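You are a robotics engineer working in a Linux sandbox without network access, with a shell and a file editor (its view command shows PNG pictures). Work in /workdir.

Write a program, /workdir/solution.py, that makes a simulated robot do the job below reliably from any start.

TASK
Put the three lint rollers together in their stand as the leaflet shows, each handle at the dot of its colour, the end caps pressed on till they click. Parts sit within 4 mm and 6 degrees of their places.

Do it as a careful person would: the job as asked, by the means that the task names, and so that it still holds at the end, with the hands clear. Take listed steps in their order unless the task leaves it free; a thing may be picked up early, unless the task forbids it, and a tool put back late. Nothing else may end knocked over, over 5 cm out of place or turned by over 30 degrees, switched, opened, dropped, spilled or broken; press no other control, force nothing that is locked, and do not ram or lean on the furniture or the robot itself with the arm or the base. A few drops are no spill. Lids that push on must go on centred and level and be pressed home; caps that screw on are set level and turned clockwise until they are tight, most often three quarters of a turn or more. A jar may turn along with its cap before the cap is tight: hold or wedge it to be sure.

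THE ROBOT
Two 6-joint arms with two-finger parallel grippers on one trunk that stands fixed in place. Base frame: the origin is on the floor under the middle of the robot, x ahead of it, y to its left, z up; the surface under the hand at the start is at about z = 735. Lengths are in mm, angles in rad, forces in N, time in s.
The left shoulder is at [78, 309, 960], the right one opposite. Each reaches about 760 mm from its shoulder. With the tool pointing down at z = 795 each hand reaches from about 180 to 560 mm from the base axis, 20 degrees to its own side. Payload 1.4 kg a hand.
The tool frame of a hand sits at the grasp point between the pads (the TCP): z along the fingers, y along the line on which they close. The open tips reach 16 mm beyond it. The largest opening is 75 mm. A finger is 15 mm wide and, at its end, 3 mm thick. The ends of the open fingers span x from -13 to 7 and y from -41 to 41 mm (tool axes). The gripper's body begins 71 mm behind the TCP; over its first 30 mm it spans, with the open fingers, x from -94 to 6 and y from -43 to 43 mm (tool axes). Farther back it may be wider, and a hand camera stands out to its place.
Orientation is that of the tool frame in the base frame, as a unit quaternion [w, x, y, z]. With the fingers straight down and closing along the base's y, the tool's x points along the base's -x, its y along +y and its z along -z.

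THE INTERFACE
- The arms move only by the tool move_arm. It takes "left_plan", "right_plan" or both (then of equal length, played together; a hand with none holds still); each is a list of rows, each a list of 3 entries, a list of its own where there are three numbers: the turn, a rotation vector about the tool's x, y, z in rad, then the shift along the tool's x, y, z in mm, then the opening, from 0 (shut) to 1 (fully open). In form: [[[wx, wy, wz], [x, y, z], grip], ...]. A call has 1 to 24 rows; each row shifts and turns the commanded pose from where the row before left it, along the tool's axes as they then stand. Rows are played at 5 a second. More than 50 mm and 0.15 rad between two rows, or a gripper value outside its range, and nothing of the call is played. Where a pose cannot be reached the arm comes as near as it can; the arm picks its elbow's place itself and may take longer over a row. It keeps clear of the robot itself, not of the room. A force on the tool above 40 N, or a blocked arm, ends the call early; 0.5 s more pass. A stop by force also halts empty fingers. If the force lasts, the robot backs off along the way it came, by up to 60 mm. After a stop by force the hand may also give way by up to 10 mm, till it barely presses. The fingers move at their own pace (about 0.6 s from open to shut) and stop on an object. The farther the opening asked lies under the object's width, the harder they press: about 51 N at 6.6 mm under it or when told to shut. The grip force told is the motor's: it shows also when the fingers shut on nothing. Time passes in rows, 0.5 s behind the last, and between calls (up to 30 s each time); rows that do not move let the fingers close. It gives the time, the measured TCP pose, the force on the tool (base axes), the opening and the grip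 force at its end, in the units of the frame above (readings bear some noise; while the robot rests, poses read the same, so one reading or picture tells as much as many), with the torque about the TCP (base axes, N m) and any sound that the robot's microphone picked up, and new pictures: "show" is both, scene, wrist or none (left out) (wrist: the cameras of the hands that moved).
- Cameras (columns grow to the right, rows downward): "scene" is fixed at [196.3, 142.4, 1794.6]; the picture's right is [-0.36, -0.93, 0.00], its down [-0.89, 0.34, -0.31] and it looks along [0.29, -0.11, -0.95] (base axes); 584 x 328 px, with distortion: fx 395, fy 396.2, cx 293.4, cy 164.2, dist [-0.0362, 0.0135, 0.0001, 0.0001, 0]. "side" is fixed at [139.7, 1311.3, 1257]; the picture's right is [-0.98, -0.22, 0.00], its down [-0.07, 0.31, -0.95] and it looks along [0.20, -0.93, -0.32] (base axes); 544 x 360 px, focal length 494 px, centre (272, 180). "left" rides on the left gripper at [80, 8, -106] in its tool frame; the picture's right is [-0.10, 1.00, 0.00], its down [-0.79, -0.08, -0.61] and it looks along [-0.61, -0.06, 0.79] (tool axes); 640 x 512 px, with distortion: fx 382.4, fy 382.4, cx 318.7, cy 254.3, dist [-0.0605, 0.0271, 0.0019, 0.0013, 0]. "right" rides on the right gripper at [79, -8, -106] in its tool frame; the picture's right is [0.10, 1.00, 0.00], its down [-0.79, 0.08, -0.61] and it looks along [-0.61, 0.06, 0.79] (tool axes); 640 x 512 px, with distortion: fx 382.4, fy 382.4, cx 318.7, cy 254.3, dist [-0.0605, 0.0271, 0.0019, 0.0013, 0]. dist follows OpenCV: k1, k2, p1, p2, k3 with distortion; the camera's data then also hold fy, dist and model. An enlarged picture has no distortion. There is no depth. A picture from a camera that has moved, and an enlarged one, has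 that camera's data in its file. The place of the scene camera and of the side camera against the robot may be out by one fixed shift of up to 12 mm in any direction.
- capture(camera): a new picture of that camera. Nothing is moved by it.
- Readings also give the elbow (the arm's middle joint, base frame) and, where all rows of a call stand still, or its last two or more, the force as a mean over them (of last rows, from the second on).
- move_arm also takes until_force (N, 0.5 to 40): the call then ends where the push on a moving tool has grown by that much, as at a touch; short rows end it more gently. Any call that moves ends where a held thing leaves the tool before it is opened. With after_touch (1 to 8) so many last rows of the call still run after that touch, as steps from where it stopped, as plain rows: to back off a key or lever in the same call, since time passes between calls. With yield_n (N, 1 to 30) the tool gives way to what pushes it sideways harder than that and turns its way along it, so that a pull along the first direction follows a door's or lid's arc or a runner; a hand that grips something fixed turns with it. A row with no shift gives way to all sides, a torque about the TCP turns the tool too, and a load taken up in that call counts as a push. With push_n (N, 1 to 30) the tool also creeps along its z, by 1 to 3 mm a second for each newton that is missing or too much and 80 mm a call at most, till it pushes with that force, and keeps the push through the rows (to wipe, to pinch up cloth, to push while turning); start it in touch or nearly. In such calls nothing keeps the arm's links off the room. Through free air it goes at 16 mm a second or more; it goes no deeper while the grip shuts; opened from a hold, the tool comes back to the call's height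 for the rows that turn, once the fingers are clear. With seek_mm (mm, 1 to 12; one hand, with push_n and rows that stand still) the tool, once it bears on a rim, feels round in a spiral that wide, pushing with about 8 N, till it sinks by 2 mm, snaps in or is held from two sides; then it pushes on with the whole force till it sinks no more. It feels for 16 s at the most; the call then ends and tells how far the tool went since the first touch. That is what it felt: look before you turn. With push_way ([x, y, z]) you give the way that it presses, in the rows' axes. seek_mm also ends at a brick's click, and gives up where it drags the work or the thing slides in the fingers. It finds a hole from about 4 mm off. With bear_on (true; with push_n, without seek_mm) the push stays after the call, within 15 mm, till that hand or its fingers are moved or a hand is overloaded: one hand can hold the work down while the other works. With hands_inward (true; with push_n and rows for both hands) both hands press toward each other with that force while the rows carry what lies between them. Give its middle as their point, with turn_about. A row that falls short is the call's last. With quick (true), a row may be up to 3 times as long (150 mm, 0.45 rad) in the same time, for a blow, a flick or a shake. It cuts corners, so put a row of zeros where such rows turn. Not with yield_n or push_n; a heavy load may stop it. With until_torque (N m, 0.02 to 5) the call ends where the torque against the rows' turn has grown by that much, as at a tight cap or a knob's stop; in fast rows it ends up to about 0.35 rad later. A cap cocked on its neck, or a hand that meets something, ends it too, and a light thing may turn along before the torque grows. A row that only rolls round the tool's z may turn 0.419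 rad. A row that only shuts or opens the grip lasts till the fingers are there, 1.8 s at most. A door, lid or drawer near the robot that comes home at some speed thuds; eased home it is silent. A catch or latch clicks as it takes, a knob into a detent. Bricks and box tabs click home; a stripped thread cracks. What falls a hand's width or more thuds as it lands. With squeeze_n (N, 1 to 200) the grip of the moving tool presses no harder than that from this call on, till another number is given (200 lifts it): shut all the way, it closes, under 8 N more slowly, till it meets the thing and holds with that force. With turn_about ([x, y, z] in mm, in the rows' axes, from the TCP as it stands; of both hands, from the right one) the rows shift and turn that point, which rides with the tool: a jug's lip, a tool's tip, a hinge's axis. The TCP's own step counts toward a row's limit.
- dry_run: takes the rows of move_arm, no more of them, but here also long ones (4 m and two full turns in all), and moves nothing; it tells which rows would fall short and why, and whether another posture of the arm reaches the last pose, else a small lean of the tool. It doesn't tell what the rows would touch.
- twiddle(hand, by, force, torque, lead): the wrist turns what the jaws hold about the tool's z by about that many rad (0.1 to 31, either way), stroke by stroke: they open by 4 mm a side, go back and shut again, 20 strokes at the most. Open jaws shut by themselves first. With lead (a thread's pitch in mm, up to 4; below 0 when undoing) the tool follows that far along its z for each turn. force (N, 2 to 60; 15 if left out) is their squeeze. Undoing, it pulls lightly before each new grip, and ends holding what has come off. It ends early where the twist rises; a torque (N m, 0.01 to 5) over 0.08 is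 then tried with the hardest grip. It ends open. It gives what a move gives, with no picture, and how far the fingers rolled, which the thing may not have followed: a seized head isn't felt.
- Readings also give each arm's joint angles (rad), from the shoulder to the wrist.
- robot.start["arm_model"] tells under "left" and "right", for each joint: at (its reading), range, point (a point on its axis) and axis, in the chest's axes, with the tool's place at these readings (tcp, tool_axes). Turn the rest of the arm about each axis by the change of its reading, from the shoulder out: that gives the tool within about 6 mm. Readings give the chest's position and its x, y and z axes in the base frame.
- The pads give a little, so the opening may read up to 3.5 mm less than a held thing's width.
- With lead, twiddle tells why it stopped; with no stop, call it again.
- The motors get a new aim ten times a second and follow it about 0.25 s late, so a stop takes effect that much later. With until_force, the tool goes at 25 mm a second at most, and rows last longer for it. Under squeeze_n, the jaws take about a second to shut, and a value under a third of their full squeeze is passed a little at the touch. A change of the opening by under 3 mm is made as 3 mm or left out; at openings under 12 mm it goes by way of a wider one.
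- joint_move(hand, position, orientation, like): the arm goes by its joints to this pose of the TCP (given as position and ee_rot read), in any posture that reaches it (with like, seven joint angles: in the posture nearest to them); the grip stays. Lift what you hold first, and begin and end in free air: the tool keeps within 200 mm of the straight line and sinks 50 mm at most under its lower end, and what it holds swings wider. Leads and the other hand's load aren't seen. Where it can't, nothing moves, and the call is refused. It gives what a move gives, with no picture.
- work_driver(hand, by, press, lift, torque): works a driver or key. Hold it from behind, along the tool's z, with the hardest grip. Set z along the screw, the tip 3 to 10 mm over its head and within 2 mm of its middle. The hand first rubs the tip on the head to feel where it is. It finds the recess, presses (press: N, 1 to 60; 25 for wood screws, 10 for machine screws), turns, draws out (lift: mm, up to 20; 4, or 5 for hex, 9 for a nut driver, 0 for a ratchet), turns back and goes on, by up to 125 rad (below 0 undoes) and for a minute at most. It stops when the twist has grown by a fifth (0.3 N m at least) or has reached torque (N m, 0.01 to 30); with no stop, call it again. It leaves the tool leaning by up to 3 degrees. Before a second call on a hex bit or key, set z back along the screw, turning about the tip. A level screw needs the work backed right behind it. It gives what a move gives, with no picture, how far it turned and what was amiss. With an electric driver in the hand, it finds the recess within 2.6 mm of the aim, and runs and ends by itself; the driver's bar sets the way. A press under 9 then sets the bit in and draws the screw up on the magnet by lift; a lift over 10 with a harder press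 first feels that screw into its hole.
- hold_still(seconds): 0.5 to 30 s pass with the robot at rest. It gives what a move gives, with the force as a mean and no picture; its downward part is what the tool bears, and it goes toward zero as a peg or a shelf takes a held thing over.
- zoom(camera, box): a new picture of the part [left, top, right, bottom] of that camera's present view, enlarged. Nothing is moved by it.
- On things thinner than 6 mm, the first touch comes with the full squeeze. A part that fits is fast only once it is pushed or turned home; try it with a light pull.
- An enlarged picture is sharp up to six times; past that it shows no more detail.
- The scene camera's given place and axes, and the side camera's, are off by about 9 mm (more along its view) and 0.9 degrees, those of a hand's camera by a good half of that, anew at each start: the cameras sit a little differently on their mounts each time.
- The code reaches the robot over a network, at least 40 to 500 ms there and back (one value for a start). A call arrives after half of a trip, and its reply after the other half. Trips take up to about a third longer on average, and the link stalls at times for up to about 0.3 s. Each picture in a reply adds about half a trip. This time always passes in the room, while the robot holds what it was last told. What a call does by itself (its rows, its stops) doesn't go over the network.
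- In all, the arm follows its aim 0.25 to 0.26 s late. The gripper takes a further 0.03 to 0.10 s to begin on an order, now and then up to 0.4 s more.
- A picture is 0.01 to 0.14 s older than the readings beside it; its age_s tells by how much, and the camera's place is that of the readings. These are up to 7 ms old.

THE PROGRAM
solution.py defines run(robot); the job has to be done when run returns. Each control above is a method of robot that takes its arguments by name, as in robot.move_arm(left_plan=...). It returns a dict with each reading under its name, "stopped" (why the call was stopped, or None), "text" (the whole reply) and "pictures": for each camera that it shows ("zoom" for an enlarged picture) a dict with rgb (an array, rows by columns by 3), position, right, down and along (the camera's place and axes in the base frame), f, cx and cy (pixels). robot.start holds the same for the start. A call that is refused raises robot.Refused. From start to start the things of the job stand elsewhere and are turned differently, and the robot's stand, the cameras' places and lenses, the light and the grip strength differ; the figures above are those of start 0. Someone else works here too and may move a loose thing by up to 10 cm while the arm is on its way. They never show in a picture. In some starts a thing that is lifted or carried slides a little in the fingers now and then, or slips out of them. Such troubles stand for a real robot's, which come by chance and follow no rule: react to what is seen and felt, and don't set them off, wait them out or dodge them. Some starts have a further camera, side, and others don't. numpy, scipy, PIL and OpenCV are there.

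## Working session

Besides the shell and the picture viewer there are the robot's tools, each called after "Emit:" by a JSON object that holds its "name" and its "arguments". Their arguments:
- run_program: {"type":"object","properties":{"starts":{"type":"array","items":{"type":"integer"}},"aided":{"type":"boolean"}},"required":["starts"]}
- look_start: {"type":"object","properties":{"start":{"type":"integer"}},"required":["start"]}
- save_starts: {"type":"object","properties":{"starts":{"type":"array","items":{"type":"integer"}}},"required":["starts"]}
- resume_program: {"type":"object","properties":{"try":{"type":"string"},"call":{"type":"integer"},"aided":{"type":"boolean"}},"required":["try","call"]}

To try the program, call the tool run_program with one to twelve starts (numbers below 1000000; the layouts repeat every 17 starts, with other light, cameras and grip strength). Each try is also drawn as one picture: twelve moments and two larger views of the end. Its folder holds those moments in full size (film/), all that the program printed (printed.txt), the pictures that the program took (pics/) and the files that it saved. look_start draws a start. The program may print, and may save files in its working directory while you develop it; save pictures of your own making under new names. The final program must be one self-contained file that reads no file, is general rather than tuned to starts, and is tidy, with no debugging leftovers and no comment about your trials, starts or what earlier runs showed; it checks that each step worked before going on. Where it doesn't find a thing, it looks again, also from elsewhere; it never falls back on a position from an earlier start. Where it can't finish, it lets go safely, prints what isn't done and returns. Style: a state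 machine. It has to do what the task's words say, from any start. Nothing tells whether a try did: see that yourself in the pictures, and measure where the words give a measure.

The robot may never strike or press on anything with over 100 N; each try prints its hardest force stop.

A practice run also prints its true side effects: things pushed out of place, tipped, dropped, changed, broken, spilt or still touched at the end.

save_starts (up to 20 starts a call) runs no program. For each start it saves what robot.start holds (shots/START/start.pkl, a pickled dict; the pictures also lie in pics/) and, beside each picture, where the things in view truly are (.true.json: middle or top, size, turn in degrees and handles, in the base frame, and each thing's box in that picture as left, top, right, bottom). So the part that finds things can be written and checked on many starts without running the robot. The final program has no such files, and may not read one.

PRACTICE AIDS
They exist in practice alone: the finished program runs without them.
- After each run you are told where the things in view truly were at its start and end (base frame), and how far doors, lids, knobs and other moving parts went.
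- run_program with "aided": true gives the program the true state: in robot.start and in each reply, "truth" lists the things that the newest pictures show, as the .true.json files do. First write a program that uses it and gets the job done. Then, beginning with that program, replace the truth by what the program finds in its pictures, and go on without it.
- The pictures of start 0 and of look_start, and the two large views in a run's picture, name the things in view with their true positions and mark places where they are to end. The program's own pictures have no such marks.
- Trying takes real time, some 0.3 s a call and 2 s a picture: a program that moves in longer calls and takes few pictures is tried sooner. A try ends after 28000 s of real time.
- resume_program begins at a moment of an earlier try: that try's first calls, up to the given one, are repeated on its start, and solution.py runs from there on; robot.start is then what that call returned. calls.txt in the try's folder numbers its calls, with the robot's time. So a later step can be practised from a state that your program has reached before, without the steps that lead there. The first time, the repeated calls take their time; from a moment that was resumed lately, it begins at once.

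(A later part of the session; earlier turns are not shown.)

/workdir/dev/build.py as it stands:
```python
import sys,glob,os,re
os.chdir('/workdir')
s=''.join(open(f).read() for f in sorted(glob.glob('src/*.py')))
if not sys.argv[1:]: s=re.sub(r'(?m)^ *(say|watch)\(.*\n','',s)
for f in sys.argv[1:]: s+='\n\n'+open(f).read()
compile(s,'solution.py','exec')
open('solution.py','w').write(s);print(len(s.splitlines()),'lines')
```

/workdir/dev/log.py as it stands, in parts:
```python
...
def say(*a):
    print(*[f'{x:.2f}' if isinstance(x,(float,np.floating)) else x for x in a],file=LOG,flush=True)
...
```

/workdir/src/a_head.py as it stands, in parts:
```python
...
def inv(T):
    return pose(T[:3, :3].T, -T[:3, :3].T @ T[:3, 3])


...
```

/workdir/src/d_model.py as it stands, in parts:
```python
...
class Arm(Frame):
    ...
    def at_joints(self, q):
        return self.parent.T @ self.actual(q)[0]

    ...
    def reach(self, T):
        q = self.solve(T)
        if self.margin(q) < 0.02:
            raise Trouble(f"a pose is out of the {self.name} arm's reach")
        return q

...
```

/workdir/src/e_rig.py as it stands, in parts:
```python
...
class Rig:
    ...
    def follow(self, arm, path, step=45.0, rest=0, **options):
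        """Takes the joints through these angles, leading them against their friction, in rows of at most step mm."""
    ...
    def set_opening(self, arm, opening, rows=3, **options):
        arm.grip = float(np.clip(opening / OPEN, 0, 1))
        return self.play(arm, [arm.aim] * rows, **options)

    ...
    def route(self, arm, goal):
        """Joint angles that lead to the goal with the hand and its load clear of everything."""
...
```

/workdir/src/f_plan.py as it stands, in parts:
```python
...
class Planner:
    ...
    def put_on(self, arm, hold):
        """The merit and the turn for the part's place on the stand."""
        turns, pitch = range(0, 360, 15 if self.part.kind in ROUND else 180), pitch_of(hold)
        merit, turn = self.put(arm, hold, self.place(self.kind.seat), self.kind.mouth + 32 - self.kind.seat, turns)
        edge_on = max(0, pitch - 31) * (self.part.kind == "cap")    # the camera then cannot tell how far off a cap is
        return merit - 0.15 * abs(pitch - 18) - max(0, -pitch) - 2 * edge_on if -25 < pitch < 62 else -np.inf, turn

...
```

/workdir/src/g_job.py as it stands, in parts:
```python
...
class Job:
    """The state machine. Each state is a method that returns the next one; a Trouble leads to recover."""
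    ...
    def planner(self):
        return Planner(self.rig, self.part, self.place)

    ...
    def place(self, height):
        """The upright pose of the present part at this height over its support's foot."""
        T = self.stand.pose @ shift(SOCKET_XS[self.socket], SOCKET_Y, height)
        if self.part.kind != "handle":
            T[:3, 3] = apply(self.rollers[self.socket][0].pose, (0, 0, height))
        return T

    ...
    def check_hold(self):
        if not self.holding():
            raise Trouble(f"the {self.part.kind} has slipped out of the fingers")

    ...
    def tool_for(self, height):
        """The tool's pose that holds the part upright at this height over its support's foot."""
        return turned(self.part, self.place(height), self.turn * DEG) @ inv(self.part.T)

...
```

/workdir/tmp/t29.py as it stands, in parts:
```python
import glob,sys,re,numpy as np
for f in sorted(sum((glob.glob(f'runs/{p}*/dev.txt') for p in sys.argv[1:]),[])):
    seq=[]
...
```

```bash
cd /workdir && for f in $(grep -l "held thing left" runs/0[3-5]*/dev.txt | grep -v "05[1-5]_"); do echo -n "$f: "; awk '/^#[0-9]+ t/{last=$3" "$4} /held thing left/ && /^   #/{printf "%s; ", last}' $f; echo; done | sed 's#runs/##; s#/dev.txt##' | grep -v -E ": (RAISE_HANDLE handle.; )+$"; grep -n "def travel" -A42 src/e_rig.py
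```

```text
030_start11: FETCH handle0; 
030_start14: FETCH handle1; FETCH handle1; 
032_start14: FETCH handle0; FETCH handle0; FETCH handle0; FETCH handle0; FETCH handle0; FETCH handle0; FETCH handle0; FETCH handle0; FETCH handle0; FETCH handle0; FETCH handle0; FETCH handle0; FETCH handle0; FETCH handle0; FETCH handle0; 
034_start12: FETCH handle1; 
034_start16: BRING handle1; 
035_start0: BRING handle0; 
040_start23: RAISE_HANDLE handle2; LIFT cap0; 
040_start25: FETCH handle2; 
041_start33: FETCH handle1; RAISE_HANDLE handle2; 
041_start36: FETCH handle2; 
041_start39: FETCH handle1; FETCH handle1; 
046_start33: FETCH handle2; 
046_start45: FETCH handle2; 
047_start54: FETCH handle2; BRING handle1; BRING cap1; 
047_start59: FETCH handle1; SURVEY cap0; 
056_start1020: RAISE_HANDLE handle2; RECOVER cap2; 
202:    def travel(self, arm, goal):
203-        for _ in range(3):
204-            with contextlib.suppress(self.robot.Refused):
205-                self.jump(arm, np.clip(arm.q + arm.lead / 2, Arm.LOW + 0.01, Arm.HIGH - 0.01))
206-            stopped = self.follow(arm, self.route(arm, goal), rest=1)
207-            if stopped != "out of reach":
208-                break
209-            self.back_off(arm, 10 * UP + 18 * unit((arm.pose - arm.mount)[:3, 3] * (1, 1, 0)))
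210-        if stopped:
211-            raise Trouble(f"the {arm.name} arm was stopped on its way: {stopped}")
212-
213-    def slide(self, arm, T, step=10.0, **options):
214-        """Moves the tool to T on a straight line."""
215-        start = arm.pose
216-        move = untwist(inv(start) @ T)
217-        count = 1 + int(np.linalg.norm(move * (1, 1, 1, 150, 150, 150)) / 30)
218-        return self.follow(arm, [arm.reach(start @ twist(move * k / count)) for k in range(1, count + 1)], step, **options)
219-
220-    def back_off(self, arm, move):
221-        """Shifts the tool by as much of this move as the arm can reach."""
222-        for share, inward in itertools.product((1, 0.7, 0.4), (0, 15)):
223-            T = shift(*(share * move + inward * unit((arm.mount - arm.pose)[:3, 3]))) @ arm.pose
224-            if arm.margin(arm.solve(T)) > 0.03:
225-                return self.slide(arm, T, step=15)
226-        return None
227-
228-    # ---- looking
229-
230-    def unhidden(self, view, camera, part):
231-        """A function that tells which points of the part the camera sees, if the part has the pose T in its frame."""
232-        others = [(other.shape, inv(other.pose) @ part.pose, 1.2) for other in self.parts if not (other is part or other.lost)]
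233-        others.append((TRUNK, part.pose, 15 if camera is self.scene else 0))
234-        if camera is self.scene:
235-            others += [(shape, inv(T) @ part.pose, 10) for arm in self.arms for shape, T in arm.limbs(arm.q)[:2]]
236-        hands = [(hand_shape(round(arm.opening), camera is self.scene), inv(arm.pose) @ camera.pose)
237-                 for arm in self.arms if camera in (self.scene, arm.camera)]
238-
239-        def sees(T, X):
240-            seen = view.shows(view.pixels(apply(T, X))) & (apply(T, X)[:, 2] > 30)
241-            for shape, into, margin in others + [(hand, at @ T, 1.2) for hand, at in hands]:
242-                if seen.any():
243-                    seen[seen] = ~shape.hides(apply(into, X[seen]), apply(into, inv(T)[:3, 3]), margin)
244-            return seen
```

```bash
cd /workdir && sed -n 60,201p src/e_rig.py
```

```text
            rows = []
            for T in poses[first:first + 24]:
                step, arm.aim = untwist(inv(arm.aim) @ T), T
                rows.append([step[3:].tolist(), step[:3].tolist(), arm.grip])
            reply = self.read(self.robot.move_arm(**{arm.name + "_plan": rows}, **options))
            if reply["stopped"] or "out of reach" in reply["text"]:
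                arm.aim = arm.nominal(arm.q)
                return reply["stopped"] or "out of reach"
        return None

    def follow(self, arm, path, step=45.0, rest=0, **options):
        """Takes the joints through these angles, leading them against their friction, in rows of at most step mm."""
        poses, command, start = [], arm.inverse(arm.aim), arm.q
        for goal in path:
            arm.way = np.where(np.abs(goal - start) > 0.1 * DEG, np.sign(goal - start), arm.way)
            if np.abs(start + arm.lead - command).max() > 0.3 * DEG and step < 45:
                poses += arm.steps(command, start + arm.lead, 45)
                command = start + arm.lead
            poses += arm.steps(command, goal + arm.lead, step)
            start, command = goal, goal + arm.lead
        return self.play(arm, poses + poses[-1:] * rest, **options)

    def nudge(self, arm, move, run_up=0.0, step=4.0):
        """Turns some joints by these angles while the others rest in the middle of their friction."""
        goal, driven = arm.q + move, move != 0
        arm.way = np.where(driven, np.sign(move if np.isscalar(run_up) else run_up), arm.way)
        end = goal + np.where(driven, arm.fine_lead, arm.leads.mean(0))
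        start = end - move if np.isscalar(run_up) else goal - run_up + arm.leads.mean(0)
        poses = arm.steps(arm.inverse(arm.aim), start, 45)
        return self.play(arm, poses + poses[-1:] + arm.steps(start, end, step))

    def settle(self, arm, point, target, within, along_shoulder=False, tries=10):
        """Brings a point of the tool to within these bounds of the target, with the lightest joints that can.

        With along_shoulder it is enough that turning the shoulder would bring it there.
        """
        for _ in range(tries):
            J, error = arm.levers(point), target - apply(arm.pose, point)
            rises = J[2] > 0
            if along_shoulder:
                flat = np.eye(3) - np.outer(J[:, 1] / J[2, 1], UP)
                J, error = flat @ J, flat @ error
            J, error = J / np.c_[list(within)], error / within
            if np.linalg.norm(error) < 1:
                return True
            for joints in ([4], [3], [3, 4], [2, 3], [2, 3, 4], [0, 2, 3], [0, 1, 2, 3]):
                move = np.zeros(6)
                move[joints] = np.linalg.solve(J[:, joints].T @ J[:, joints] + 100 * np.eye(len(joints)), J[:, joints].T @ error)
                if np.linalg.norm(error - J @ move) < 0.65 and np.abs(move).max() < 1.0 * DEG:
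                    break
            before = arm.q
            if not self.nudge(arm, move, np.where(rises, -1, 1) * (move != 0) * 0.9 * DEG):
                arm.learn(before, move != 0)
        return False

    def push_down(self, arm, point, force):
        """Bears down on what is under a point of the tool, by loading each joint with its share, and eases off."""
        rest = arm.q + arm.leads.mean(0)
        loaded = rest - force * arm.levers(point)[2] / Arm.STIFFNESS
        down = arm.steps(arm.inverse(arm.aim), loaded, 24)
        return self.play(arm, down + down[-1:] * 3 + arm.steps(loaded, rest, 24))

    def jump(self, arm, q):
        """Goes to these joint angles by an absolute command, which also tells the commanded pose anew."""
        T = arm.nominal(q)
        x, y, z, w = Rotation.from_matrix(T[:3, :3]).as_quat()
        self.read(self.robot.joint_move(hand=arm.name, position=T[:3, 3].tolist(), orientation=[w, x, y, z],
                                        like=np.insert(q, 2, 0).tolist()))
        arm.aim = T

    def set_opening(self, arm, opening, rows=3, **options):
        arm.grip = float(np.clip(opening / OPEN, 0, 1))
        return self.play(arm, [arm.aim] * rows, **options)

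    def rest(self, arm):
        self.read(self.robot.hold_still(seconds=0.5))
        return arm

    def obstacles(self, *without):
        parts = [part for part in self.parts if not (part.lost or part in without or part.parent in self.arms)]
        return np.vstack([TRUNK.cloud] + [apply(part.pose, part.shape.cloud) for part in parts])

    @staticmethod
    def clearance(cloud, T, shape):
        """The gap between a shape at the pose T and the table or these points."""
        return min(shape.gap(cloud, T), apply(T, shape.points)[:, 2].min() - TABLE)

    def room(self, arm, cloud, q, opening):
        """The gap round the hand and its load at these joint angles. The robot guards its trunk by the readings."""
        shapes = [(np.eye(4), hand_shape(round(opening)))] + ([(arm.held.T, arm.held.shape)] if arm.held else [])
        T, read = arm.at_joints(q), arm.nominal(q)
        return min(min(self.clearance(cloud, T @ at, shape), shape.gap(TRUNK.cloud, read @ at) - 4) for at, shape in shapes)

    def suits(self, arm, T, gap):
        """Whether the arm reaches the pose T with ease, and with this gap all round."""
        q = arm.solve(T)
        return arm.margin(q) > 0.1 and self.room(arm, self.obstacles(), q, arm.opening if arm.held else OPEN) > gap

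    def route(self, arm, goal):
        """Joint angles that lead to the goal with the hand and its load clear of everything."""
        ends = np.array([arm.pose[:3, 3], arm.at_joints(goal)[:3, 3]])
        apart = np.linalg.norm(self.clutter[:, None] - ends, axis=2).min(1)
        for clutter in (self.clutter, self.clutter[apart > 100]):
            path = self.connect(arm, goal, np.vstack([self.obstacles(), clutter]))
            if path:
                return path
        raise Trouble(f"no free way for the {arm.name} arm")

    def connect(self, arm, goal, cloud):
        """Grows free paths from both ends, by ever longer random steps, till two of them can be joined."""
        def gap(q):
            return self.room(arm, cloud, q, max(arm.opening, arm.grip * OPEN)), arm.nominal(q)[:3, 3]

        def free(a, b):
            at, length = 0.0, np.abs(b - a) @ (600, 600, 450, 250, 200, 140)
            while at < length:
                room, place = gap(a + (b - a) * at / length)
                if room < min([25] + [end - 2 + 0.15 * np.linalg.norm(place - spot) for end, spot in ends]):
                    return False
                at += max(room, 12)
            return True

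        def aside(q, size):
            T = arm.nominal(q)
            inward = unit((arm.mount - T)[:3, 3] * (1, 1, 0))
            move = size * RNG.uniform((0.2, -0.6, -0.4), (1, 1, 0.4)) @ [UP, inward, np.cross(UP, inward)]
            q = arm.inverse(pose(rot(np.cross(UP, inward) * RNG.uniform(-0.5, 1) * size / 400) @ T[:3, :3], T[:3, 3] + move))
            return q if arm.margin(q) > 0.05 else None

        ends, trees = [gap(arm.q), gap(goal)], ([[arm.q]], [[goal]])
        if free(arm.q, goal):
            return [goal]
        for size, side in itertools.product(np.linspace(40, 220, 120), (0, 1)):
            path = trees[side][RNG.integers(len(trees[side])) * RNG.integers(2)]
            q = aside(path[-1], size)
            if q is not None and free(path[-1], q):
                trees[side].append(path + [q])
                other = max(trees[1 - side], key=lambda other: arm.nominal(other[-1])[2, 3] + RNG.uniform(0, 60))
                if free(q, other[-1]):
                    return (path + [q] + other[::-1])[::1 - 2 * side][1:]
        return None
```

```bash
cd /workdir && cat > dev/x19.py <<'E'
# experiment: one spool or refill is let fall on its way to the stand, to exercise the recovery
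XR=np.random.default_rng()
VICTIM={'kind':str(XR.choice(['spool','refill'])),'skip':int(XR.integers(3))}
_bring=Job.bring
def bring(self):
    rig,arm,kind=self.rig,self.arm,self.kind
    if self.part.kind==VICTIM['kind']:
        VICTIM['skip']-=1
        if VICTIM['skip']==-1:
            merit,self.turn=self.planner().put_on(arm,inv(self.part.T))
            path=[arm.q]+rig.route(arm,arm.reach(self.tool_for(kind.mouth+32)))
            fine=[a+(b-a)*k for a,b in zip(path,path[1:]) for k in np.linspace(0.1,1,10)]
            ok=[i for i,q in enumerate(fine) if np.linalg.norm((arm.at_joints(q)@self.part.T-self.place(0))[:2,3])>40] or [0]
            n=ok[int(XR.uniform(0.25,1)*len(ok))]
            rig.follow(arm,fine[:n+1])
            say('DROP',self.part.kind,np.round(self.part.middle))
            rig.set_opening(arm,kind.width+14);rig.set_opening(arm,0,rows=5)
            self.check_hold()
    return _bring(self)
Job.bring=bring
E
python3 dev/build.py dev/log.py dev/x19.py
```

```text
2062 lines
```

Emit:
{"name": "run_program", "arguments": {"starts": [1024,1025,1026,1027,1028,1029,1030,1031,1032,1033,1034,1035], "aided": true}}

```text
start 1024: the program ran to its end; ended at 1130 s after 671 calls; force stops 0; side effects: none; picture: runs/057_start1024/film.png
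truly, at the start (base frame, mm): roller stand middle [460.0, 251.0, 758.0], turned 43.0 degrees; red roller handle middle [495.0, 461.0, 744.0], turned -93.0 degrees; roller spool middle [302.0, 287.0, 774.0], turned -21.0 degrees; sticky refill middle [479.0, -69.0, 772.0], turned 29.0 degrees; yellow roller handle middle [487.0, 518.0, 744.0], turned -93.0 degrees; roller spool middle [321.0, 405.0, 774.0], turned 117.0 degrees; sticky refill middle [536.0, 1.0, 772.0], turned -102.0 degrees; blue roller handle middle [468.0, 395.0, 744.0], turned -91.0 degrees; roller spool middle [297.0, -14.0, 774.0], turned -30.0 degrees; sticky refill middle [452.0, 18.0, 772.0], turned 137.0 degrees; roller end cap middle [456.0, 108.0, 741.0], turned 179.0 degrees; roller end cap middle [332.0, 58.0, 741.0], turned -19.0 degrees; roller end cap middle [389.0, -75.0, 741.0], turned 51.0 degrees; night cream pot middle [355.0, -413.0, 750.0], turned -90.0 degrees; toothbrush handle middle [360.0, -560.0, 770.0], turned -90.0 degrees; bottle cap middle [375.0, -335.0, 747.0], turned -90.0 degrees
truly, at the end (base frame, mm): roller stand middle [460.0, 251.0, 758.0], turned 43.0 degrees; red roller handle middle [402.0, 207.0, 828.0], turned -137.0 degrees; roller spool middle [402.0, 208.0, 864.0], turned 40.0 degrees; sticky refill middle [507.0, 305.0, 865.0], turned 91.0 degrees; yellow roller handle middle [454.0, 257.0, 828.0], turned -137.0 degrees; roller spool middle [507.0, 306.0, 864.0], turned 176.0 degrees; sticky refill middle [454.0, 257.0, 865.0], turned -60.0 degrees; blue roller handle middle [507.0, 306.0, 828.0], turned -137.0 degrees; roller spool middle [454.0, 257.0, 864.0], turned 30.0 degrees; sticky refill middle [401.0, 208.0, 865.0], turned 150.0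 degrees; roller end cap middle [507.0, 306.0, 911.0], turned -135.0 degrees; roller end cap middle [402.0, 207.0, 911.0], turned 24.0 degrees; roller end cap middle [454.0, 257.0, 911.0], turned 95.0 degrees; toothbrush handle middle [360.0, -560.0, 770.0], turned -90.0 degrees; lip balm middle [355.0, -630.0, 766.0], turned -90.0 degrees; night cream pot middle [355.0, -413.0, 750.0], turned -90.0 degrees
Trouble: the spool has slipped out of the fingers
Trouble: a cap is not where it was
All three rollers are together in their stand.

start 1025: the program ran to its end; ended at 1566 s after 817 calls; force stops 0; side effects: roller spool0 on the floor; picture: runs/057_start1025/film.png
truly, at the start (base frame, mm): roller stand middle [399.0, 223.0, 758.0], turned -90.0 degrees; red roller handle middle [341.0, 451.0, 744.0], turned -90.0 degrees; roller spool middle [194.0, 484.0, 774.0], turned -105.0 degrees; sticky refill middle [290.0, 278.0, 772.0], turned -137.0 degrees; yellow roller handle middle [322.0, 521.0, 744.0], turned -95.0 degrees; roller spool middle [422.0, -1.0, 774.0], turned -83.0 degrees; sticky refill middle [332.0, 38.0, 772.0], turned 0.0 degrees; blue roller handle middle [319.0, 376.0, 744.0], turned -93.0 degrees; roller spool middle [238.0, 208.0, 774.0], turned -45.0 degrees; sticky refill middle [446.0, -72.0, 772.0], turned -31.0 degrees; roller end cap middle [307.0, 109.0, 741.0], turned -158.0 degrees; roller end cap middle [233.0, 38.0, 741.0], turned -67.0 degrees; roller end cap middle [237.0, -138.0, 741.0], turned -16.0 degrees; pot lid middle [275.0, -200.0, 740.0], turned -90.0 degrees; pot lid middle [350.0, -200.0, 740.0], turned -90.0 degrees; conditioner bottle middle [430.0, -190.0, 774.0], turned -96.0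 degrees
truly, at the end (base frame, mm): roller stand middle [399.0, 223.0, 758.0], turned -90.0 degrees; red roller handle middle [407.0, 295.0, 828.0], turned -90.0 degrees; roller spool middle [501.0, 1386.0, 15.0], turned 157.0 degrees; sticky refill middle [406.0, 294.0, 865.0], turned -62.0 degrees; yellow roller handle middle [407.0, 223.0, 828.0], turned -89.0 degrees; roller spool middle [407.0, 223.0, 864.0], turned -49.0 degrees; sticky refill middle [406.0, 222.0, 865.0], turned 1.0 degrees; blue roller handle middle [408.0, 151.0, 828.0], turned -90.0 degrees; roller spool middle [407.0, 295.0, 864.0], turned 42.0 degrees; sticky refill middle [446.0, -72.0, 772.0], turned -31.0 degrees; roller end cap middle [407.0, 295.0, 911.0], turned -82.0 degrees; roller end cap middle [407.0, 223.0, 911.0], turned 9.0 degrees; roller end cap middle [237.0, -138.0, 741.0], turned -16.0 degrees; toothbrush handle middle [260.0, -560.0, 770.0], turned -90.0 degrees; lip balm middle [255.0, -630.0, 766.0], turned -90.0 degrees; night cream pot middle [255.0, -413.0, 750.0], turned -90.0 degrees
Trouble: the spool has slipped out of the fingers
Not done: spool of roller 3, refill of roller 3, cap of roller 3

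start 1026: the program ran to its end; ended at 1174 s after 752 calls; force stops 0; side effects: none; picture: runs/057_start1026/film.png
truly, at the start (base frame, mm): roller stand middle [465.0, 294.0, 758.0], turned -79.0 degrees; red roller handle middle [410.0, 512.0, 744.0], turned -88.0 degrees; roller spool middle [269.0, 319.0, 774.0], turned 161.0 degrees; sticky refill middle [363.0, 127.0, 772.0], turned -70.0 degrees; yellow roller handle middle [418.0, 571.0, 744.0], turned -88.0 degrees; roller spool middle [315.0, -86.0, 774.0], turned 91.0 degrees; sticky refill middle [268.0, 178.0, 772.0], turned 119.0 degrees; blue roller handle middle [385.0, 457.0, 744.0], turned -90.0 degrees; roller spool middle [243.0, 424.0, 774.0], turned 145.0 degrees; sticky refill middle [455.0, 83.0, 772.0], turned 46.0 degrees; roller end cap middle [355.0, 261.0, 741.0], turned -94.0 degrees; roller end cap middle [462.0, 3.0, 741.0], turned -79.0 degrees; roller end cap middle [289.0, 70.0, 741.0], turned 115.0 degrees; pot lid middle [325.0, -150.0, 740.0], turned -90.0 degrees; pot lid middle [400.0, -150.0, 740.0], turned -90.0 degrees; bottle cap middle [325.0, -220.0, 747.0], turned -90.0 degrees
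truly, at the end (base frame, mm): roller stand middle [465.0, 294.0, 758.0], turned -79.0 degrees; red roller handle middle [458.0, 367.0, 828.0], turned -79.0 degrees; roller spool middle [458.0, 367.0, 864.0], turned 102.0 degrees; sticky refill middle [458.0, 367.0, 865.0], turned -30.0 degrees; yellow roller handle middle [473.0, 296.0, 828.0], turned -79.0 degrees; roller spool middle [487.0, 226.0, 864.0], turned 151.0 degrees; sticky refill middle [487.0, 226.0, 865.0], turned 160.0 degrees; blue roller handle middle [487.0, 226.0, 828.0], turned -78.0 degrees; roller spool middle [473.0, 295.0, 864.0], turned 65.0 degrees; sticky refill middle [473.0, 295.0, 865.0], turned 28.0 degrees; roller end cap middle [458.0, 367.0, 911.0], turned -22.0 degrees; roller end cap middle [487.0, 226.0, 911.0], turned -53.0 degrees; roller end cap middle [473.0, 296.0, 911.0], turned -98.0 degrees; lip balm middle [305.0, -580.0, 766.0], turned -90.0 degrees; toothbrush handle middle [310.0, -510.0, 770.0], turned -90.0 degrees; night cream pot middle [305.0, -363.0, 750.0], turned -90.0 degrees
Trouble: the refill has slipped out of the fingers
Trouble: a refill is not where it was
All three rollers are together in their stand.

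start 1027: the program ran to its end; ended at 1287 s after 806 calls; force stops 0; side effects: none; picture: runs/057_start1027/film.png
truly, at the start (base frame, mm): roller stand middle [557.0, 195.0, 758.0], turned -82.0 degrees; red roller handle middle [480.0, 407.0, 744.0], turned -91.0 degrees; roller spool middle [448.0, 131.0, 774.0], turned 101.0 degrees; sticky refill middle [358.0, 126.0, 772.0], turned 24.0 degrees; yellow roller handle middle [527.0, 472.0, 744.0], turned -97.0 degrees; roller spool middle [382.0, 340.0, 774.0], turned 98.0 degrees; sticky refill middle [733.0, -119.0, 772.0], turned 77.0 degrees; blue roller handle middle [510.0, 346.0, 744.0], turned -89.0 degrees; roller spool middle [357.0, -97.0, 774.0], turned -43.0 degrees; sticky refill middle [440.0, -38.0, 772.0], turned -60.0 degrees; roller end cap middle [468.0, 39.0, 741.0], turned 105.0 degrees; roller end cap middle [383.0, 41.0, 741.0], turned 73.0 degrees; roller end cap middle [351.0, -165.0, 741.0], turned 85.0 degrees; pot lid middle [425.0, -250.0, 740.0], turned -90.0 degrees; bottle cap middle [425.0, -320.0, 747.0], turned -90.0 degrees; pot lid middle [500.0, -250.0, 740.0], turned -90.0 degrees
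truly, at the end (base frame, mm): roller stand middle [557.0, 195.0, 758.0], turned -82.0 degrees; red roller handle middle [555.0, 268.0, 828.0], turned -82.0 degrees; roller spool middle [555.0, 268.0, 864.0], turned 126.0 degrees; sticky refill middle [555.0, 268.0, 865.0], turned 75.0 degrees; yellow roller handle middle [564.0, 197.0, 828.0], turned -82.0 degrees; roller spool middle [575.0, 125.0, 864.0], turned -158.0 degrees; sticky refill middle [576.0, 126.0, 865.0], turned 100.0 degrees; blue roller handle middle [575.0, 125.0, 828.0], turned -82.0 degrees; roller spool middle [564.0, 197.0, 864.0], turned 85.0 degrees; sticky refill middle [565.0, 197.0, 865.0], turned 7.0 degrees; roller end cap middle [555.0, 268.0, 911.0], turned 142.0 degrees; roller end cap middle [564.0, 197.0, 911.0], turned 125.0 degrees; roller end cap middle [575.0, 125.0, 911.0], turned 123.0 degrees; toothbrush handle middle [410.0, -610.0, 770.0], turned -90.0 degrees; night cream pot middle [405.0, -463.0, 750.0], turned -90.0 degrees; lip balm middle [405.0, -680.0, 766.0], turned -90.0 degrees
truly, parts that move: light switch rocker turns from -7 (shut) to 7 (open) degrees: 7 at the start, 7 to 7 on the way, 7 at the end
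Trouble: no light hold on the rod
Trouble: the spool has slipped out of the fingers
All three rollers are together in their stand.

start 1028: the program ran to its end; ended at 1149 s after 693 calls; force stops 0; side effects: none; picture: runs/057_start1028/film.png
truly, at the start (base frame, mm): roller stand middle [480.0, 132.0, 758.0], turned -96.0 degrees; red roller handle middle [476.0, 358.0, 744.0], turned -92.0 degrees; roller spool middle [309.0, 313.0, 774.0], turned -113.0 degrees; sticky refill middle [378.0, 124.0, 772.0], turned 101.0 degrees; yellow roller handle middle [482.0, 424.0, 744.0], turned -90.0 degrees; roller spool middle [312.0, 58.0, 774.0], turned 55.0 degrees; sticky refill middle [492.0, -166.0, 772.0], turned -2.0 degrees; blue roller handle middle [457.0, 294.0, 744.0], turned -92.0 degrees; roller spool middle [319.0, -148.0, 774.0], turned -83.0 degrees; sticky refill middle [517.0, -81.0, 772.0], turned 2.0 degrees; roller end cap middle [383.0, -85.0, 741.0], turned 58.0 degrees; roller end cap middle [421.0, -199.0, 741.0], turned 80.0 degrees; roller end cap middle [297.0, -243.0, 741.0], turned -12.0 degrees; pot lid middle [375.0, -300.0, 740.0], turned -90.0 degrees; pot lid middle [450.0, -300.0, 740.0], turned -90.0 degrees; bottle cap middle [375.0, -370.0, 747.0], turned -90.0 degrees
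truly, at the end (base frame, mm): roller stand middle [480.0, 132.0, 758.0], turned -96.0 degrees; red roller handle middle [496.0, 203.0, 828.0], turned -96.0 degrees; roller spool middle [488.0, 131.0, 864.0], turned 152.0 degrees; sticky refill middle [496.0, 202.0, 865.0], turned 110.0 degrees; yellow roller handle middle [488.0, 131.0, 828.0], turned -96.0 degrees; roller spool middle [496.0, 203.0, 864.0], turned 97.0 degrees; sticky refill middle [480.0, 61.0, 865.0], turned 24.0 degrees; blue roller handle middle [481.0, 60.0, 828.0], turned -95.0 degrees; roller spool middle [481.0, 60.0, 864.0], turned -144.0 degrees; sticky refill middle [489.0, 130.0, 865.0], turned 26.0 degrees; roller end cap middle [496.0, 203.0, 911.0], turned 95.0 degrees; roller end cap middle [488.0, 131.0, 911.0], turned 104.0 degrees; roller end cap middle [481.0, 60.0, 911.0], turned 27.0 degrees; toothbrush handle middle [360.0, -660.0, 770.0], turned -90.0 degrees; night cream pot middle [355.0, -513.0, 750.0], turned -90.0 degrees; lip balm middle [355.0, -730.0, 766.0], turned -90.0 degrees
Trouble: the spool has slipped out of the fingers
All three rollers are together in their stand.

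start 1029: the program ran to its end; ended at 1226 s after 834 calls; force stops 0; side effects: none; picture: runs/057_start1029/film.png
truly, at the start (base frame, mm): roller stand middle [443.0, 200.0, 758.0], turned -114.0 degrees; red roller handle middle [363.0, 452.0, 744.0], turned -92.0 degrees; roller spool middle [276.0, 213.0, 774.0], turned 118.0 degrees; sticky refill middle [479.0, 20.0, 772.0], turned -123.0 degrees; yellow roller handle middle [385.0, 512.0, 744.0], turned -92.0 degrees; roller spool middle [243.0, 12.0, 774.0], turned -140.0 degrees; sticky refill middle [409.0, 14.0, 772.0], turned 55.0 degrees; blue roller handle middle [328.0, 395.0, 744.0], turned -88.0 degrees; roller spool middle [318.0, 104.0, 774.0], turned 79.0 degrees; sticky refill middle [416.0, -136.0, 772.0], turned -139.0 degrees; roller end cap middle [248.0, 91.0, 741.0], turned 21.0 degrees; roller end cap middle [261.0, -56.0, 741.0], turned 144.0 degrees; roller end cap middle [380.0, -68.0, 741.0], turned -9.0 degrees; pot lid middle [325.0, -200.0, 740.0], turned -90.0 degrees; pot lid middle [400.0, -200.0, 740.0], turned -90.0 degrees; conditioner bottle middle [480.0, -190.0, 774.0], turned -96.0 degrees
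truly, at the end (base frame, mm): roller stand middle [443.0, 200.0, 758.0], turned -114.0 degrees; red roller handle middle [479.0, 263.0, 828.0], turned -113.0 degrees; roller spool middle [450.0, 197.0, 864.0], turned 167.0 degrees; sticky refill middle [479.0, 263.0, 865.0], turned -133.0 degrees; yellow roller handle middle [450.0, 197.0, 828.0], turned -113.0 degrees; roller spool middle [422.0, 132.0, 864.0], turned -76.0 degrees; sticky refill middle [450.0, 198.0, 865.0], turned -1.0 degrees; blue roller handle middle [421.0, 132.0, 828.0], turned -114.0 degrees; roller spool middle [479.0, 263.0, 864.0], turned 143.0 degrees; sticky refill middle [421.0, 132.0, 865.0], turned -97.0 degrees; roller end cap middle [479.0, 263.0, 911.0], turned 103.0 degrees; roller end cap middle [421.0, 132.0, 911.0], turned 18.0 degrees; roller end cap middle [450.0, 197.0, 911.0], turned 4.0 degrees; toothbrush handle middle [310.0, -560.0, 770.0], turned -90.0 degrees; lip balm middle [305.0, -630.0, 766.0], turned -90.0 degrees; night cream pot middle [305.0, -413.0, 750.0], turned -90.0 degrees
Trouble: the handle has slipped out of the fingers
Trouble: the handle has slipped out of the fingers
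Trouble: the left arm was stopped on its way: stopped in row 7 (left hand): the held thing left the tool; the commanded pose is now the measured one
Trouble: the refill has slipped out of the fingers
Trouble: the left arm was stopped on its way: stopped in row 8 (left hand): the held thing left the tool; the commanded pose is now the measured one
All three rollers are together in their stand.

start 1030: the program ran to its end; ended at 1234 s after 820 calls; force stops 0; side effects: none; picture: runs/057_start1030/film.png
truly, at the start (base frame, mm): roller stand middle [503.0, 205.0, 758.0], turned -73.0 degrees; red roller handle middle [458.0, 456.0, 744.0], turned -93.0 degrees; roller spool middle [309.0, 345.0, 774.0], turned -5.0 degrees; sticky refill middle [552.0, 36.0, 772.0], turned -154.0 degrees; yellow roller handle middle [482.0, 521.0, 744.0], turned -90.0 degrees; roller spool middle [301.0, 476.0, 774.0], turned 71.0 degrees; sticky refill middle [322.0, -128.0, 772.0], turned -3.0 degrees; blue roller handle middle [480.0, 379.0, 744.0], turned -91.0 degrees; roller spool middle [305.0, 213.0, 774.0], turned -77.0 degrees; sticky refill middle [444.0, -70.0, 772.0], turned -167.0 degrees; roller end cap middle [319.0, 143.0, 741.0], turned 64.0 degrees; roller end cap middle [384.0, 91.0, 741.0], turned -33.0 degrees; roller end cap middle [355.0, -47.0, 741.0], turned -155.0 degrees; pot lid middle [375.0, -200.0, 740.0], turned -90.0 degrees; bottle cap middle [375.0, -270.0, 747.0], turned -90.0 degrees; pot lid middle [450.0, -200.0, 740.0], turned -90.0 degrees
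truly, at the end (base frame, mm): roller stand middle [503.0, 205.0, 758.0], turned -73.0 degrees; red roller handle middle [490.0, 276.0, 828.0], turned -73.0 degrees; roller spool middle [532.0, 139.0, 864.0], turned 153.0 degrees; sticky refill middle [491.0, 275.0, 865.0], turned -135.0 degrees; yellow roller handle middle [511.0, 207.0, 828.0], turned -73.0 degrees; roller spool middle [511.0, 207.0, 864.0], turned 87.0 degrees; sticky refill middle [532.0, 138.0, 865.0], turned 31.0 degrees; blue roller handle middle [532.0, 138.0, 828.0], turned -73.0 degrees; roller spool middle [490.0, 275.0, 864.0], turned -29.0 degrees; sticky refill middle [512.0, 207.0, 865.0], turned -167.0 degrees; roller end cap middle [511.0, 207.0, 911.0], turned 125.0 degrees; roller end cap middle [490.0, 276.0, 911.0], turned -1.0 degrees; roller end cap middle [532.0, 138.0, 911.0], turned -123.0 degrees; toothbrush handle middle [360.0, -560.0, 770.0], turned -90.0 degrees; lip balm middle [355.0, -630.0, 766.0], turned -90.0 degrees; night cream pot middle [355.0, -413.0, 750.0], turned -90.0 degrees
Trouble: the handle has slipped out of the fingers
Trouble: the spool has slipped out of the fingers
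All three rollers are together in their stand.

start 1031: the program ran to its end; ended at 1161 s after 738 calls; force stops 0; side effects: none; picture: runs/057_start1031/film.png
truly, at the start (base frame, mm): roller stand middle [394.0, 169.0, 758.0], turned -86.0 degrees; red roller handle middle [333.0, 407.0, 744.0], turned -94.0 degrees; roller spool middle [218.0, 223.0, 774.0], turned -178.0 degrees; sticky refill middle [226.0, 146.0, 772.0], turned -144.0 degrees; yellow roller handle middle [360.0, 469.0, 744.0], turned -93.0 degrees; roller spool middle [260.0, -133.0, 774.0], turned 177.0 degrees; sticky refill middle [470.0, -145.0, 772.0], turned 63.0 degrees; blue roller handle middle [360.0, 346.0, 744.0], turned -89.0 degrees; roller spool middle [306.0, 193.0, 774.0], turned 14.0 degrees; sticky refill middle [338.0, -23.0, 772.0], turned 139.0 degrees; roller end cap middle [294.0, 121.0, 741.0], turned 30.0 degrees; roller end cap middle [303.0, 44.0, 741.0], turned -178.0 degrees; roller end cap middle [199.0, -252.0, 741.0], turned -8.0 degrees; conditioner bottle middle [430.0, -240.0, 774.0], turned -96.0 degrees; pot lid middle [275.0, -250.0, 740.0], turned -90.0 degrees; pot lid middle [350.0, -250.0, 740.0], turned -90.0 degrees
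truly, at the end (base frame, mm): roller stand middle [394.0, 169.0, 758.0], turned -86.0 degrees; red roller handle middle [397.0, 242.0, 828.0], turned -86.0 degrees; roller spool middle [402.0, 170.0, 864.0], turned -151.0 degrees; sticky refill middle [406.0, 97.0, 865.0], turned -67.0 degrees; yellow roller handle middle [401.0, 170.0, 828.0], turned -86.0 degrees; roller spool middle [406.0, 97.0, 864.0], turned -104.0 degrees; sticky refill middle [401.0, 170.0, 865.0], turned 51.0 degrees; blue roller handle middle [406.0, 97.0, 828.0], turned -86.0 degrees; roller spool middle [397.0, 242.0, 864.0], turned 84.0 degrees; sticky refill middle [396.0, 242.0, 865.0], turned -172.0 degrees; roller end cap middle [397.0, 242.0, 911.0], turned 95.0 degrees; roller end cap middle [401.0, 170.0, 911.0], turned -130.0 degrees; roller end cap middle [406.0, 97.0, 911.0], turned 25.0 degrees; toothbrush handle middle [260.0, -610.0, 770.0], turned -90.0 degrees; lip balm middle [255.0, -680.0, 766.0], turned -90.0 degrees; night cream pot middle [255.0, -463.0, 750.0], turned -90.0 degrees
Trouble: a handle is not where it was
Trouble: the refill has slipped out of the fingers
All three rollers are together in their stand.

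start 1032: the program ran to its end; ended at 1078 s after 625 calls; force stops 0; side effects: none; picture: runs/057_start1032/film.png
truly, at the start (base frame, mm): roller stand middle [411.0, 230.0, 758.0], turned -101.0 degrees; red roller handle middle [355.0, 456.0, 744.0], turned -87.0 degrees; roller spool middle [220.0, 330.0, 774.0], turned -168.0 degrees; sticky refill middle [452.0, -31.0, 772.0], turned -165.0 degrees; yellow roller handle middle [360.0, 519.0, 744.0], turned -93.0 degrees; roller spool middle [218.0, 487.0, 774.0], turned -178.0 degrees; sticky refill middle [346.0, -94.0, 772.0], turned -21.0 degrees; blue roller handle middle [347.0, 391.0, 744.0], turned -92.0 degrees; roller spool middle [289.0, 278.0, 774.0], turned -43.0 degrees; sticky refill middle [346.0, -9.0, 772.0], turned -180.0 degrees; roller end cap middle [297.0, 78.0, 741.0], turned -154.0 degrees; roller end cap middle [204.0, -103.0, 741.0], turned -101.0 degrees; roller end cap middle [268.0, -36.0, 741.0], turned 170.0 degrees; conditioner bottle middle [430.0, -190.0, 774.0], turned -96.0 degrees; pot lid middle [350.0, -200.0, 740.0], turned -90.0 degrees; pot lid middle [275.0, -200.0, 740.0], turned -90.0 degrees
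truly, at the end (base frame, mm): roller stand middle [411.0, 230.0, 758.0], turned -101.0 degrees; red roller handle middle [433.0, 299.0, 828.0], turned -101.0 degrees; roller spool middle [419.0, 229.0, 864.0], turned -164.0 degrees; sticky refill middle [406.0, 158.0, 865.0], turned -70.0 degrees; yellow roller handle middle [419.0, 229.0, 828.0], turned -101.0 degrees; roller spool middle [406.0, 158.0, 864.0], turned 35.0 degrees; sticky refill middle [419.0, 229.0, 865.0], turned 28.0 degrees; blue roller handle middle [405.0, 158.0, 828.0], turned -101.0 degrees; roller spool middle [433.0, 299.0, 864.0], turned 40.0 degrees; sticky refill middle [433.0, 299.0, 865.0], turned -147.0 degrees; roller end cap middle [433.0, 299.0, 911.0], turned -61.0 degrees; roller end cap middle [405.0, 158.0, 911.0], turned -83.0 degrees; roller end cap middle [419.0, 229.0, 911.0], turned -111.0 degrees; toothbrush handle middle [260.0, -560.0, 770.0], turned -90.0 degrees; lip balm middle [255.0, -630.0, 766.0], turned -90.0 degrees; night cream pot middle [255.0, -413.0, 750.0], turned -90.0 degrees
Trouble: the refill has slipped out of the fingers
All three rollers are together in their stand.

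start 1033: the program ran to its end; ended at 1016 s after 734 calls; force stops 0; side effects: none; picture: runs/057_start1033/film.png
truly, at the start (base frame, mm): roller stand middle [393.0, 241.0, 758.0], turned -81.0 degrees; red roller handle middle [325.0, 461.0, 744.0], turned -92.0 degrees; roller spool middle [261.0, 282.0, 774.0], turned 26.0 degrees; sticky refill middle [563.0, -72.0, 772.0], turned -113.0 degrees; yellow roller handle middle [360.0, 519.0, 744.0], turned -93.0 degrees; roller spool middle [388.0, 70.0, 774.0], turned -107.0 degrees; sticky refill middle [314.0, 81.0, 772.0], turned 92.0 degrees; blue roller handle middle [347.0, 393.0, 744.0], turned -88.0 degrees; roller spool middle [242.0, 158.0, 774.0], turned -157.0 degrees; sticky refill middle [439.0, -75.0, 772.0], turned -20.0 degrees; roller end cap middle [232.0, 51.0, 741.0], turned 84.0 degrees; roller end cap middle [197.0, -13.0, 741.0], turned -20.0 degrees; roller end cap middle [327.0, -2.0, 741.0], turned -174.0 degrees; pot lid middle [275.0, -200.0, 740.0], turned -90.0 degrees; pot lid middle [350.0, -200.0, 740.0], turned -90.0 degrees; conditioner bottle middle [430.0, -190.0, 774.0], turned -96.0 degrees
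truly, at the end (base frame, mm): roller stand middle [393.0, 241.0, 758.0], turned -81.0 degrees; red roller handle middle [390.0, 314.0, 828.0], turned -81.0 degrees; roller spool middle [391.0, 314.0, 864.0], turned 72.0 degrees; sticky refill middle [403.0, 243.0, 865.0], turned -88.0 degrees; yellow roller handle middle [401.0, 243.0, 828.0], turned -80.0 degrees; roller spool middle [412.0, 172.0, 864.0], turned 25.0 degrees; sticky refill middle [413.0, 172.0, 865.0], turned 42.0 degrees; blue roller handle middle [412.0, 172.0, 828.0], turned -82.0 degrees; roller spool middle [402.0, 243.0, 864.0], turned -64.0 degrees; sticky refill middle [392.0, 314.0, 865.0], turned 27.0 degrees; roller end cap middle [390.0, 314.0, 911.0], turned 167.0 degrees; roller end cap middle [412.0, 172.0, 911.0], turned 62.0 degrees; roller end cap middle [401.0, 243.0, 911.0], turned -120.0 degrees; toothbrush handle middle [260.0, -560.0, 770.0], turned -90.0 degrees; lip balm middle [255.0, -630.0, 766.0], turned -90.0 degrees; night cream pot middle [255.0, -413.0, 750.0], turned -90.0 degrees
truly, parts that move: light switch rocker turns from -7 (shut) to 7 (open) degrees: 7 at the start, 7 to 7 on the way, 7 at the end
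Trouble: the spool has slipped out of the fingers
Trouble: the right arm was stopped on its way: stopped in row 3 (right hand): the held thing left the tool; the commanded pose is now the measured one
Trouble: the left arm was stopped on its way: stopped in row 7 (left hand): the held thing left the tool; the commanded pose is now the measured one
All three rollers are together in their stand.

start 1034: the program ran to its end; ended at 1066 s after 681 calls; force stops 0; side effects: none; picture: runs/057_start1034/film.png
truly, at the start (base frame, mm): roller stand middle [393.0, 132.0, 758.0], turned -91.0 degrees; red roller handle middle [372.0, 357.0, 744.0], turned -95.0 degrees; roller spool middle [290.0, 194.0, 774.0], turned 3.0 degrees; sticky refill middle [393.0, -123.0, 772.0], turned 51.0 degrees; yellow roller handle middle [334.0, 421.0, 744.0], turned -89.0 degrees; roller spool middle [207.0, 309.0, 774.0], turned -8.0 degrees; sticky refill middle [288.0, 111.0, 772.0], turned 99.0 degrees; blue roller handle middle [373.0, 283.0, 744.0], turned -90.0 degrees; roller spool middle [227.0, 118.0, 774.0], turned 8.0 degrees; sticky refill middle [522.0, -160.0, 772.0], turned 142.0 degrees; roller end cap middle [329.0, -49.0, 741.0], turned 74.0 degrees; roller end cap middle [186.0, -10.0, 741.0], turned 91.0 degrees; roller end cap middle [318.0, -228.0, 741.0], turned 154.0 degrees; pot lid middle [275.0, -300.0, 740.0], turned -90.0 degrees; conditioner bottle middle [430.0, -290.0, 774.0], turned -96.0 degrees; pot lid middle [350.0, -300.0, 740.0], turned -90.0 degrees
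truly, at the end (base frame, mm): roller stand middle [393.0, 132.0, 758.0], turned -91.0 degrees; red roller handle middle [402.0, 204.0, 828.0], turned -91.0 degrees; roller spool middle [402.0, 204.0, 864.0], turned 58.0 degrees; sticky refill middle [400.0, 131.0, 865.0], turned 52.0 degrees; yellow roller handle middle [401.0, 132.0, 828.0], turned -91.0 degrees; roller spool middle [335.0, 91.0, 750.0], turned -5.0 degrees; sticky refill middle [401.0, 204.0, 865.0], turned 157.0 degrees; blue roller handle middle [399.0, 60.0, 828.0], turned -91.0 degrees; roller spool middle [401.0, 131.0, 864.0], turned 101.0 degrees; sticky refill middle [522.0, -160.0, 772.0], turned 142.0 degrees; roller end cap middle [402.0, 204.0, 911.0], turned 118.0 degrees; roller end cap middle [401.0, 132.0, 911.0], turned 122.0 degrees; roller end cap middle [318.0, -228.0, 741.0], turned 154.0 degrees; toothbrush handle middle [260.0, -660.0, 770.0], turned -90.0 degrees; night cream pot middle [255.0, -513.0, 750.0], turned -90.0 degrees; lip balm middle [255.0, -730.0, 766.0], turned -90.0 degrees
Trouble: the spool has slipped out of the fingers
Trouble: there is no way to take a spool
Trouble: there is no way to take a spool
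Trouble: there is no way to take a spool
Trouble: there is no way to take a spool
Trouble: there is no way to take a spool
Trouble: there is no way to take a spool
Trouble: there is no way to take a spool
Trouble: there is no way to take a spool
Trouble: there is no way to take a spool
Not done: spool of roller 3, refill of roller 3, cap of roller 3

start 1035: the program ran to its end; ended at 1192 s after 791 calls; force stops 0; side effects: none; picture: runs/057_start1035/film.png
truly, at the start (base frame, mm): roller stand middle [479.0, 189.0, 758.0], turned -127.0 degrees; red roller handle middle [460.0, 412.0, 744.0], turned -88.0 degrees; roller spool middle [342.0, 289.0, 774.0], turned -4.0 degrees; sticky refill middle [540.0, -95.0, 772.0], turned 49.0 degrees; yellow roller handle middle [428.0, 474.0, 744.0], turned -95.0 degrees; roller spool middle [330.0, 122.0, 774.0], turned 59.0 degrees; sticky refill middle [293.0, -76.0, 772.0], turned 88.0 degrees; blue roller handle middle [491.0, 348.0, 744.0], turned -89.0 degrees; roller spool middle [452.0, -72.0, 774.0], turned 136.0 degrees; sticky refill middle [439.0, -158.0, 772.0], turned -107.0 degrees; roller end cap middle [516.0, 3.0, 741.0], turned 12.0 degrees; roller end cap middle [327.0, 29.0, 741.0], turned -117.0 degrees; roller end cap middle [326.0, -168.0, 741.0], turned -144.0 degrees; pot lid middle [375.0, -250.0, 740.0], turned -90.0 degrees; bottle cap middle [375.0, -320.0, 747.0], turned -90.0 degrees; pot lid middle [450.0, -250.0, 740.0], turned -90.0 degrees
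truly, at the end (base frame, mm): roller stand middle [479.0, 189.0, 758.0], turned -127.0 degrees; red roller handle middle [527.0, 242.0, 828.0], turned -127.0 degrees; roller spool middle [528.0, 242.0, 864.0], turned 27.0 degrees; sticky refill middle [528.0, 242.0, 865.0], turned 57.0 degrees; yellow roller handle middle [485.0, 184.0, 828.0], turned -127.0 degrees; roller spool middle [443.0, 127.0, 864.0], turned -40.0 degrees; sticky refill middle [485.0, 184.0, 865.0], turned -172.0 degrees; blue roller handle middle [442.0, 127.0, 828.0], turned -126.0 degrees; roller spool middle [485.0, 184.0, 864.0], turned 160.0 degrees; sticky refill middle [443.0, 127.0, 865.0], turned -69.0 degrees; roller end cap middle [527.0, 242.0, 911.0], turned -11.0 degrees; roller end cap middle [485.0, 184.0, 911.0], turned -33.0 degrees; roller end cap middle [442.0, 127.0, 911.0], turned -105.0 degrees; toothbrush handle middle [360.0, -610.0, 770.0], turned -90.0 degrees; lip balm middle [355.0, -680.0, 766.0], turned -90.0 degrees; night cream pot middle [355.0, -463.0, 750.0], turned -90.0 degrees
Trouble: a handle is not where it was
Trouble: the spool has slipped out of the fingers
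Trouble: the spool has slipped out of the fingers
All three rollers are together in their stand.
```

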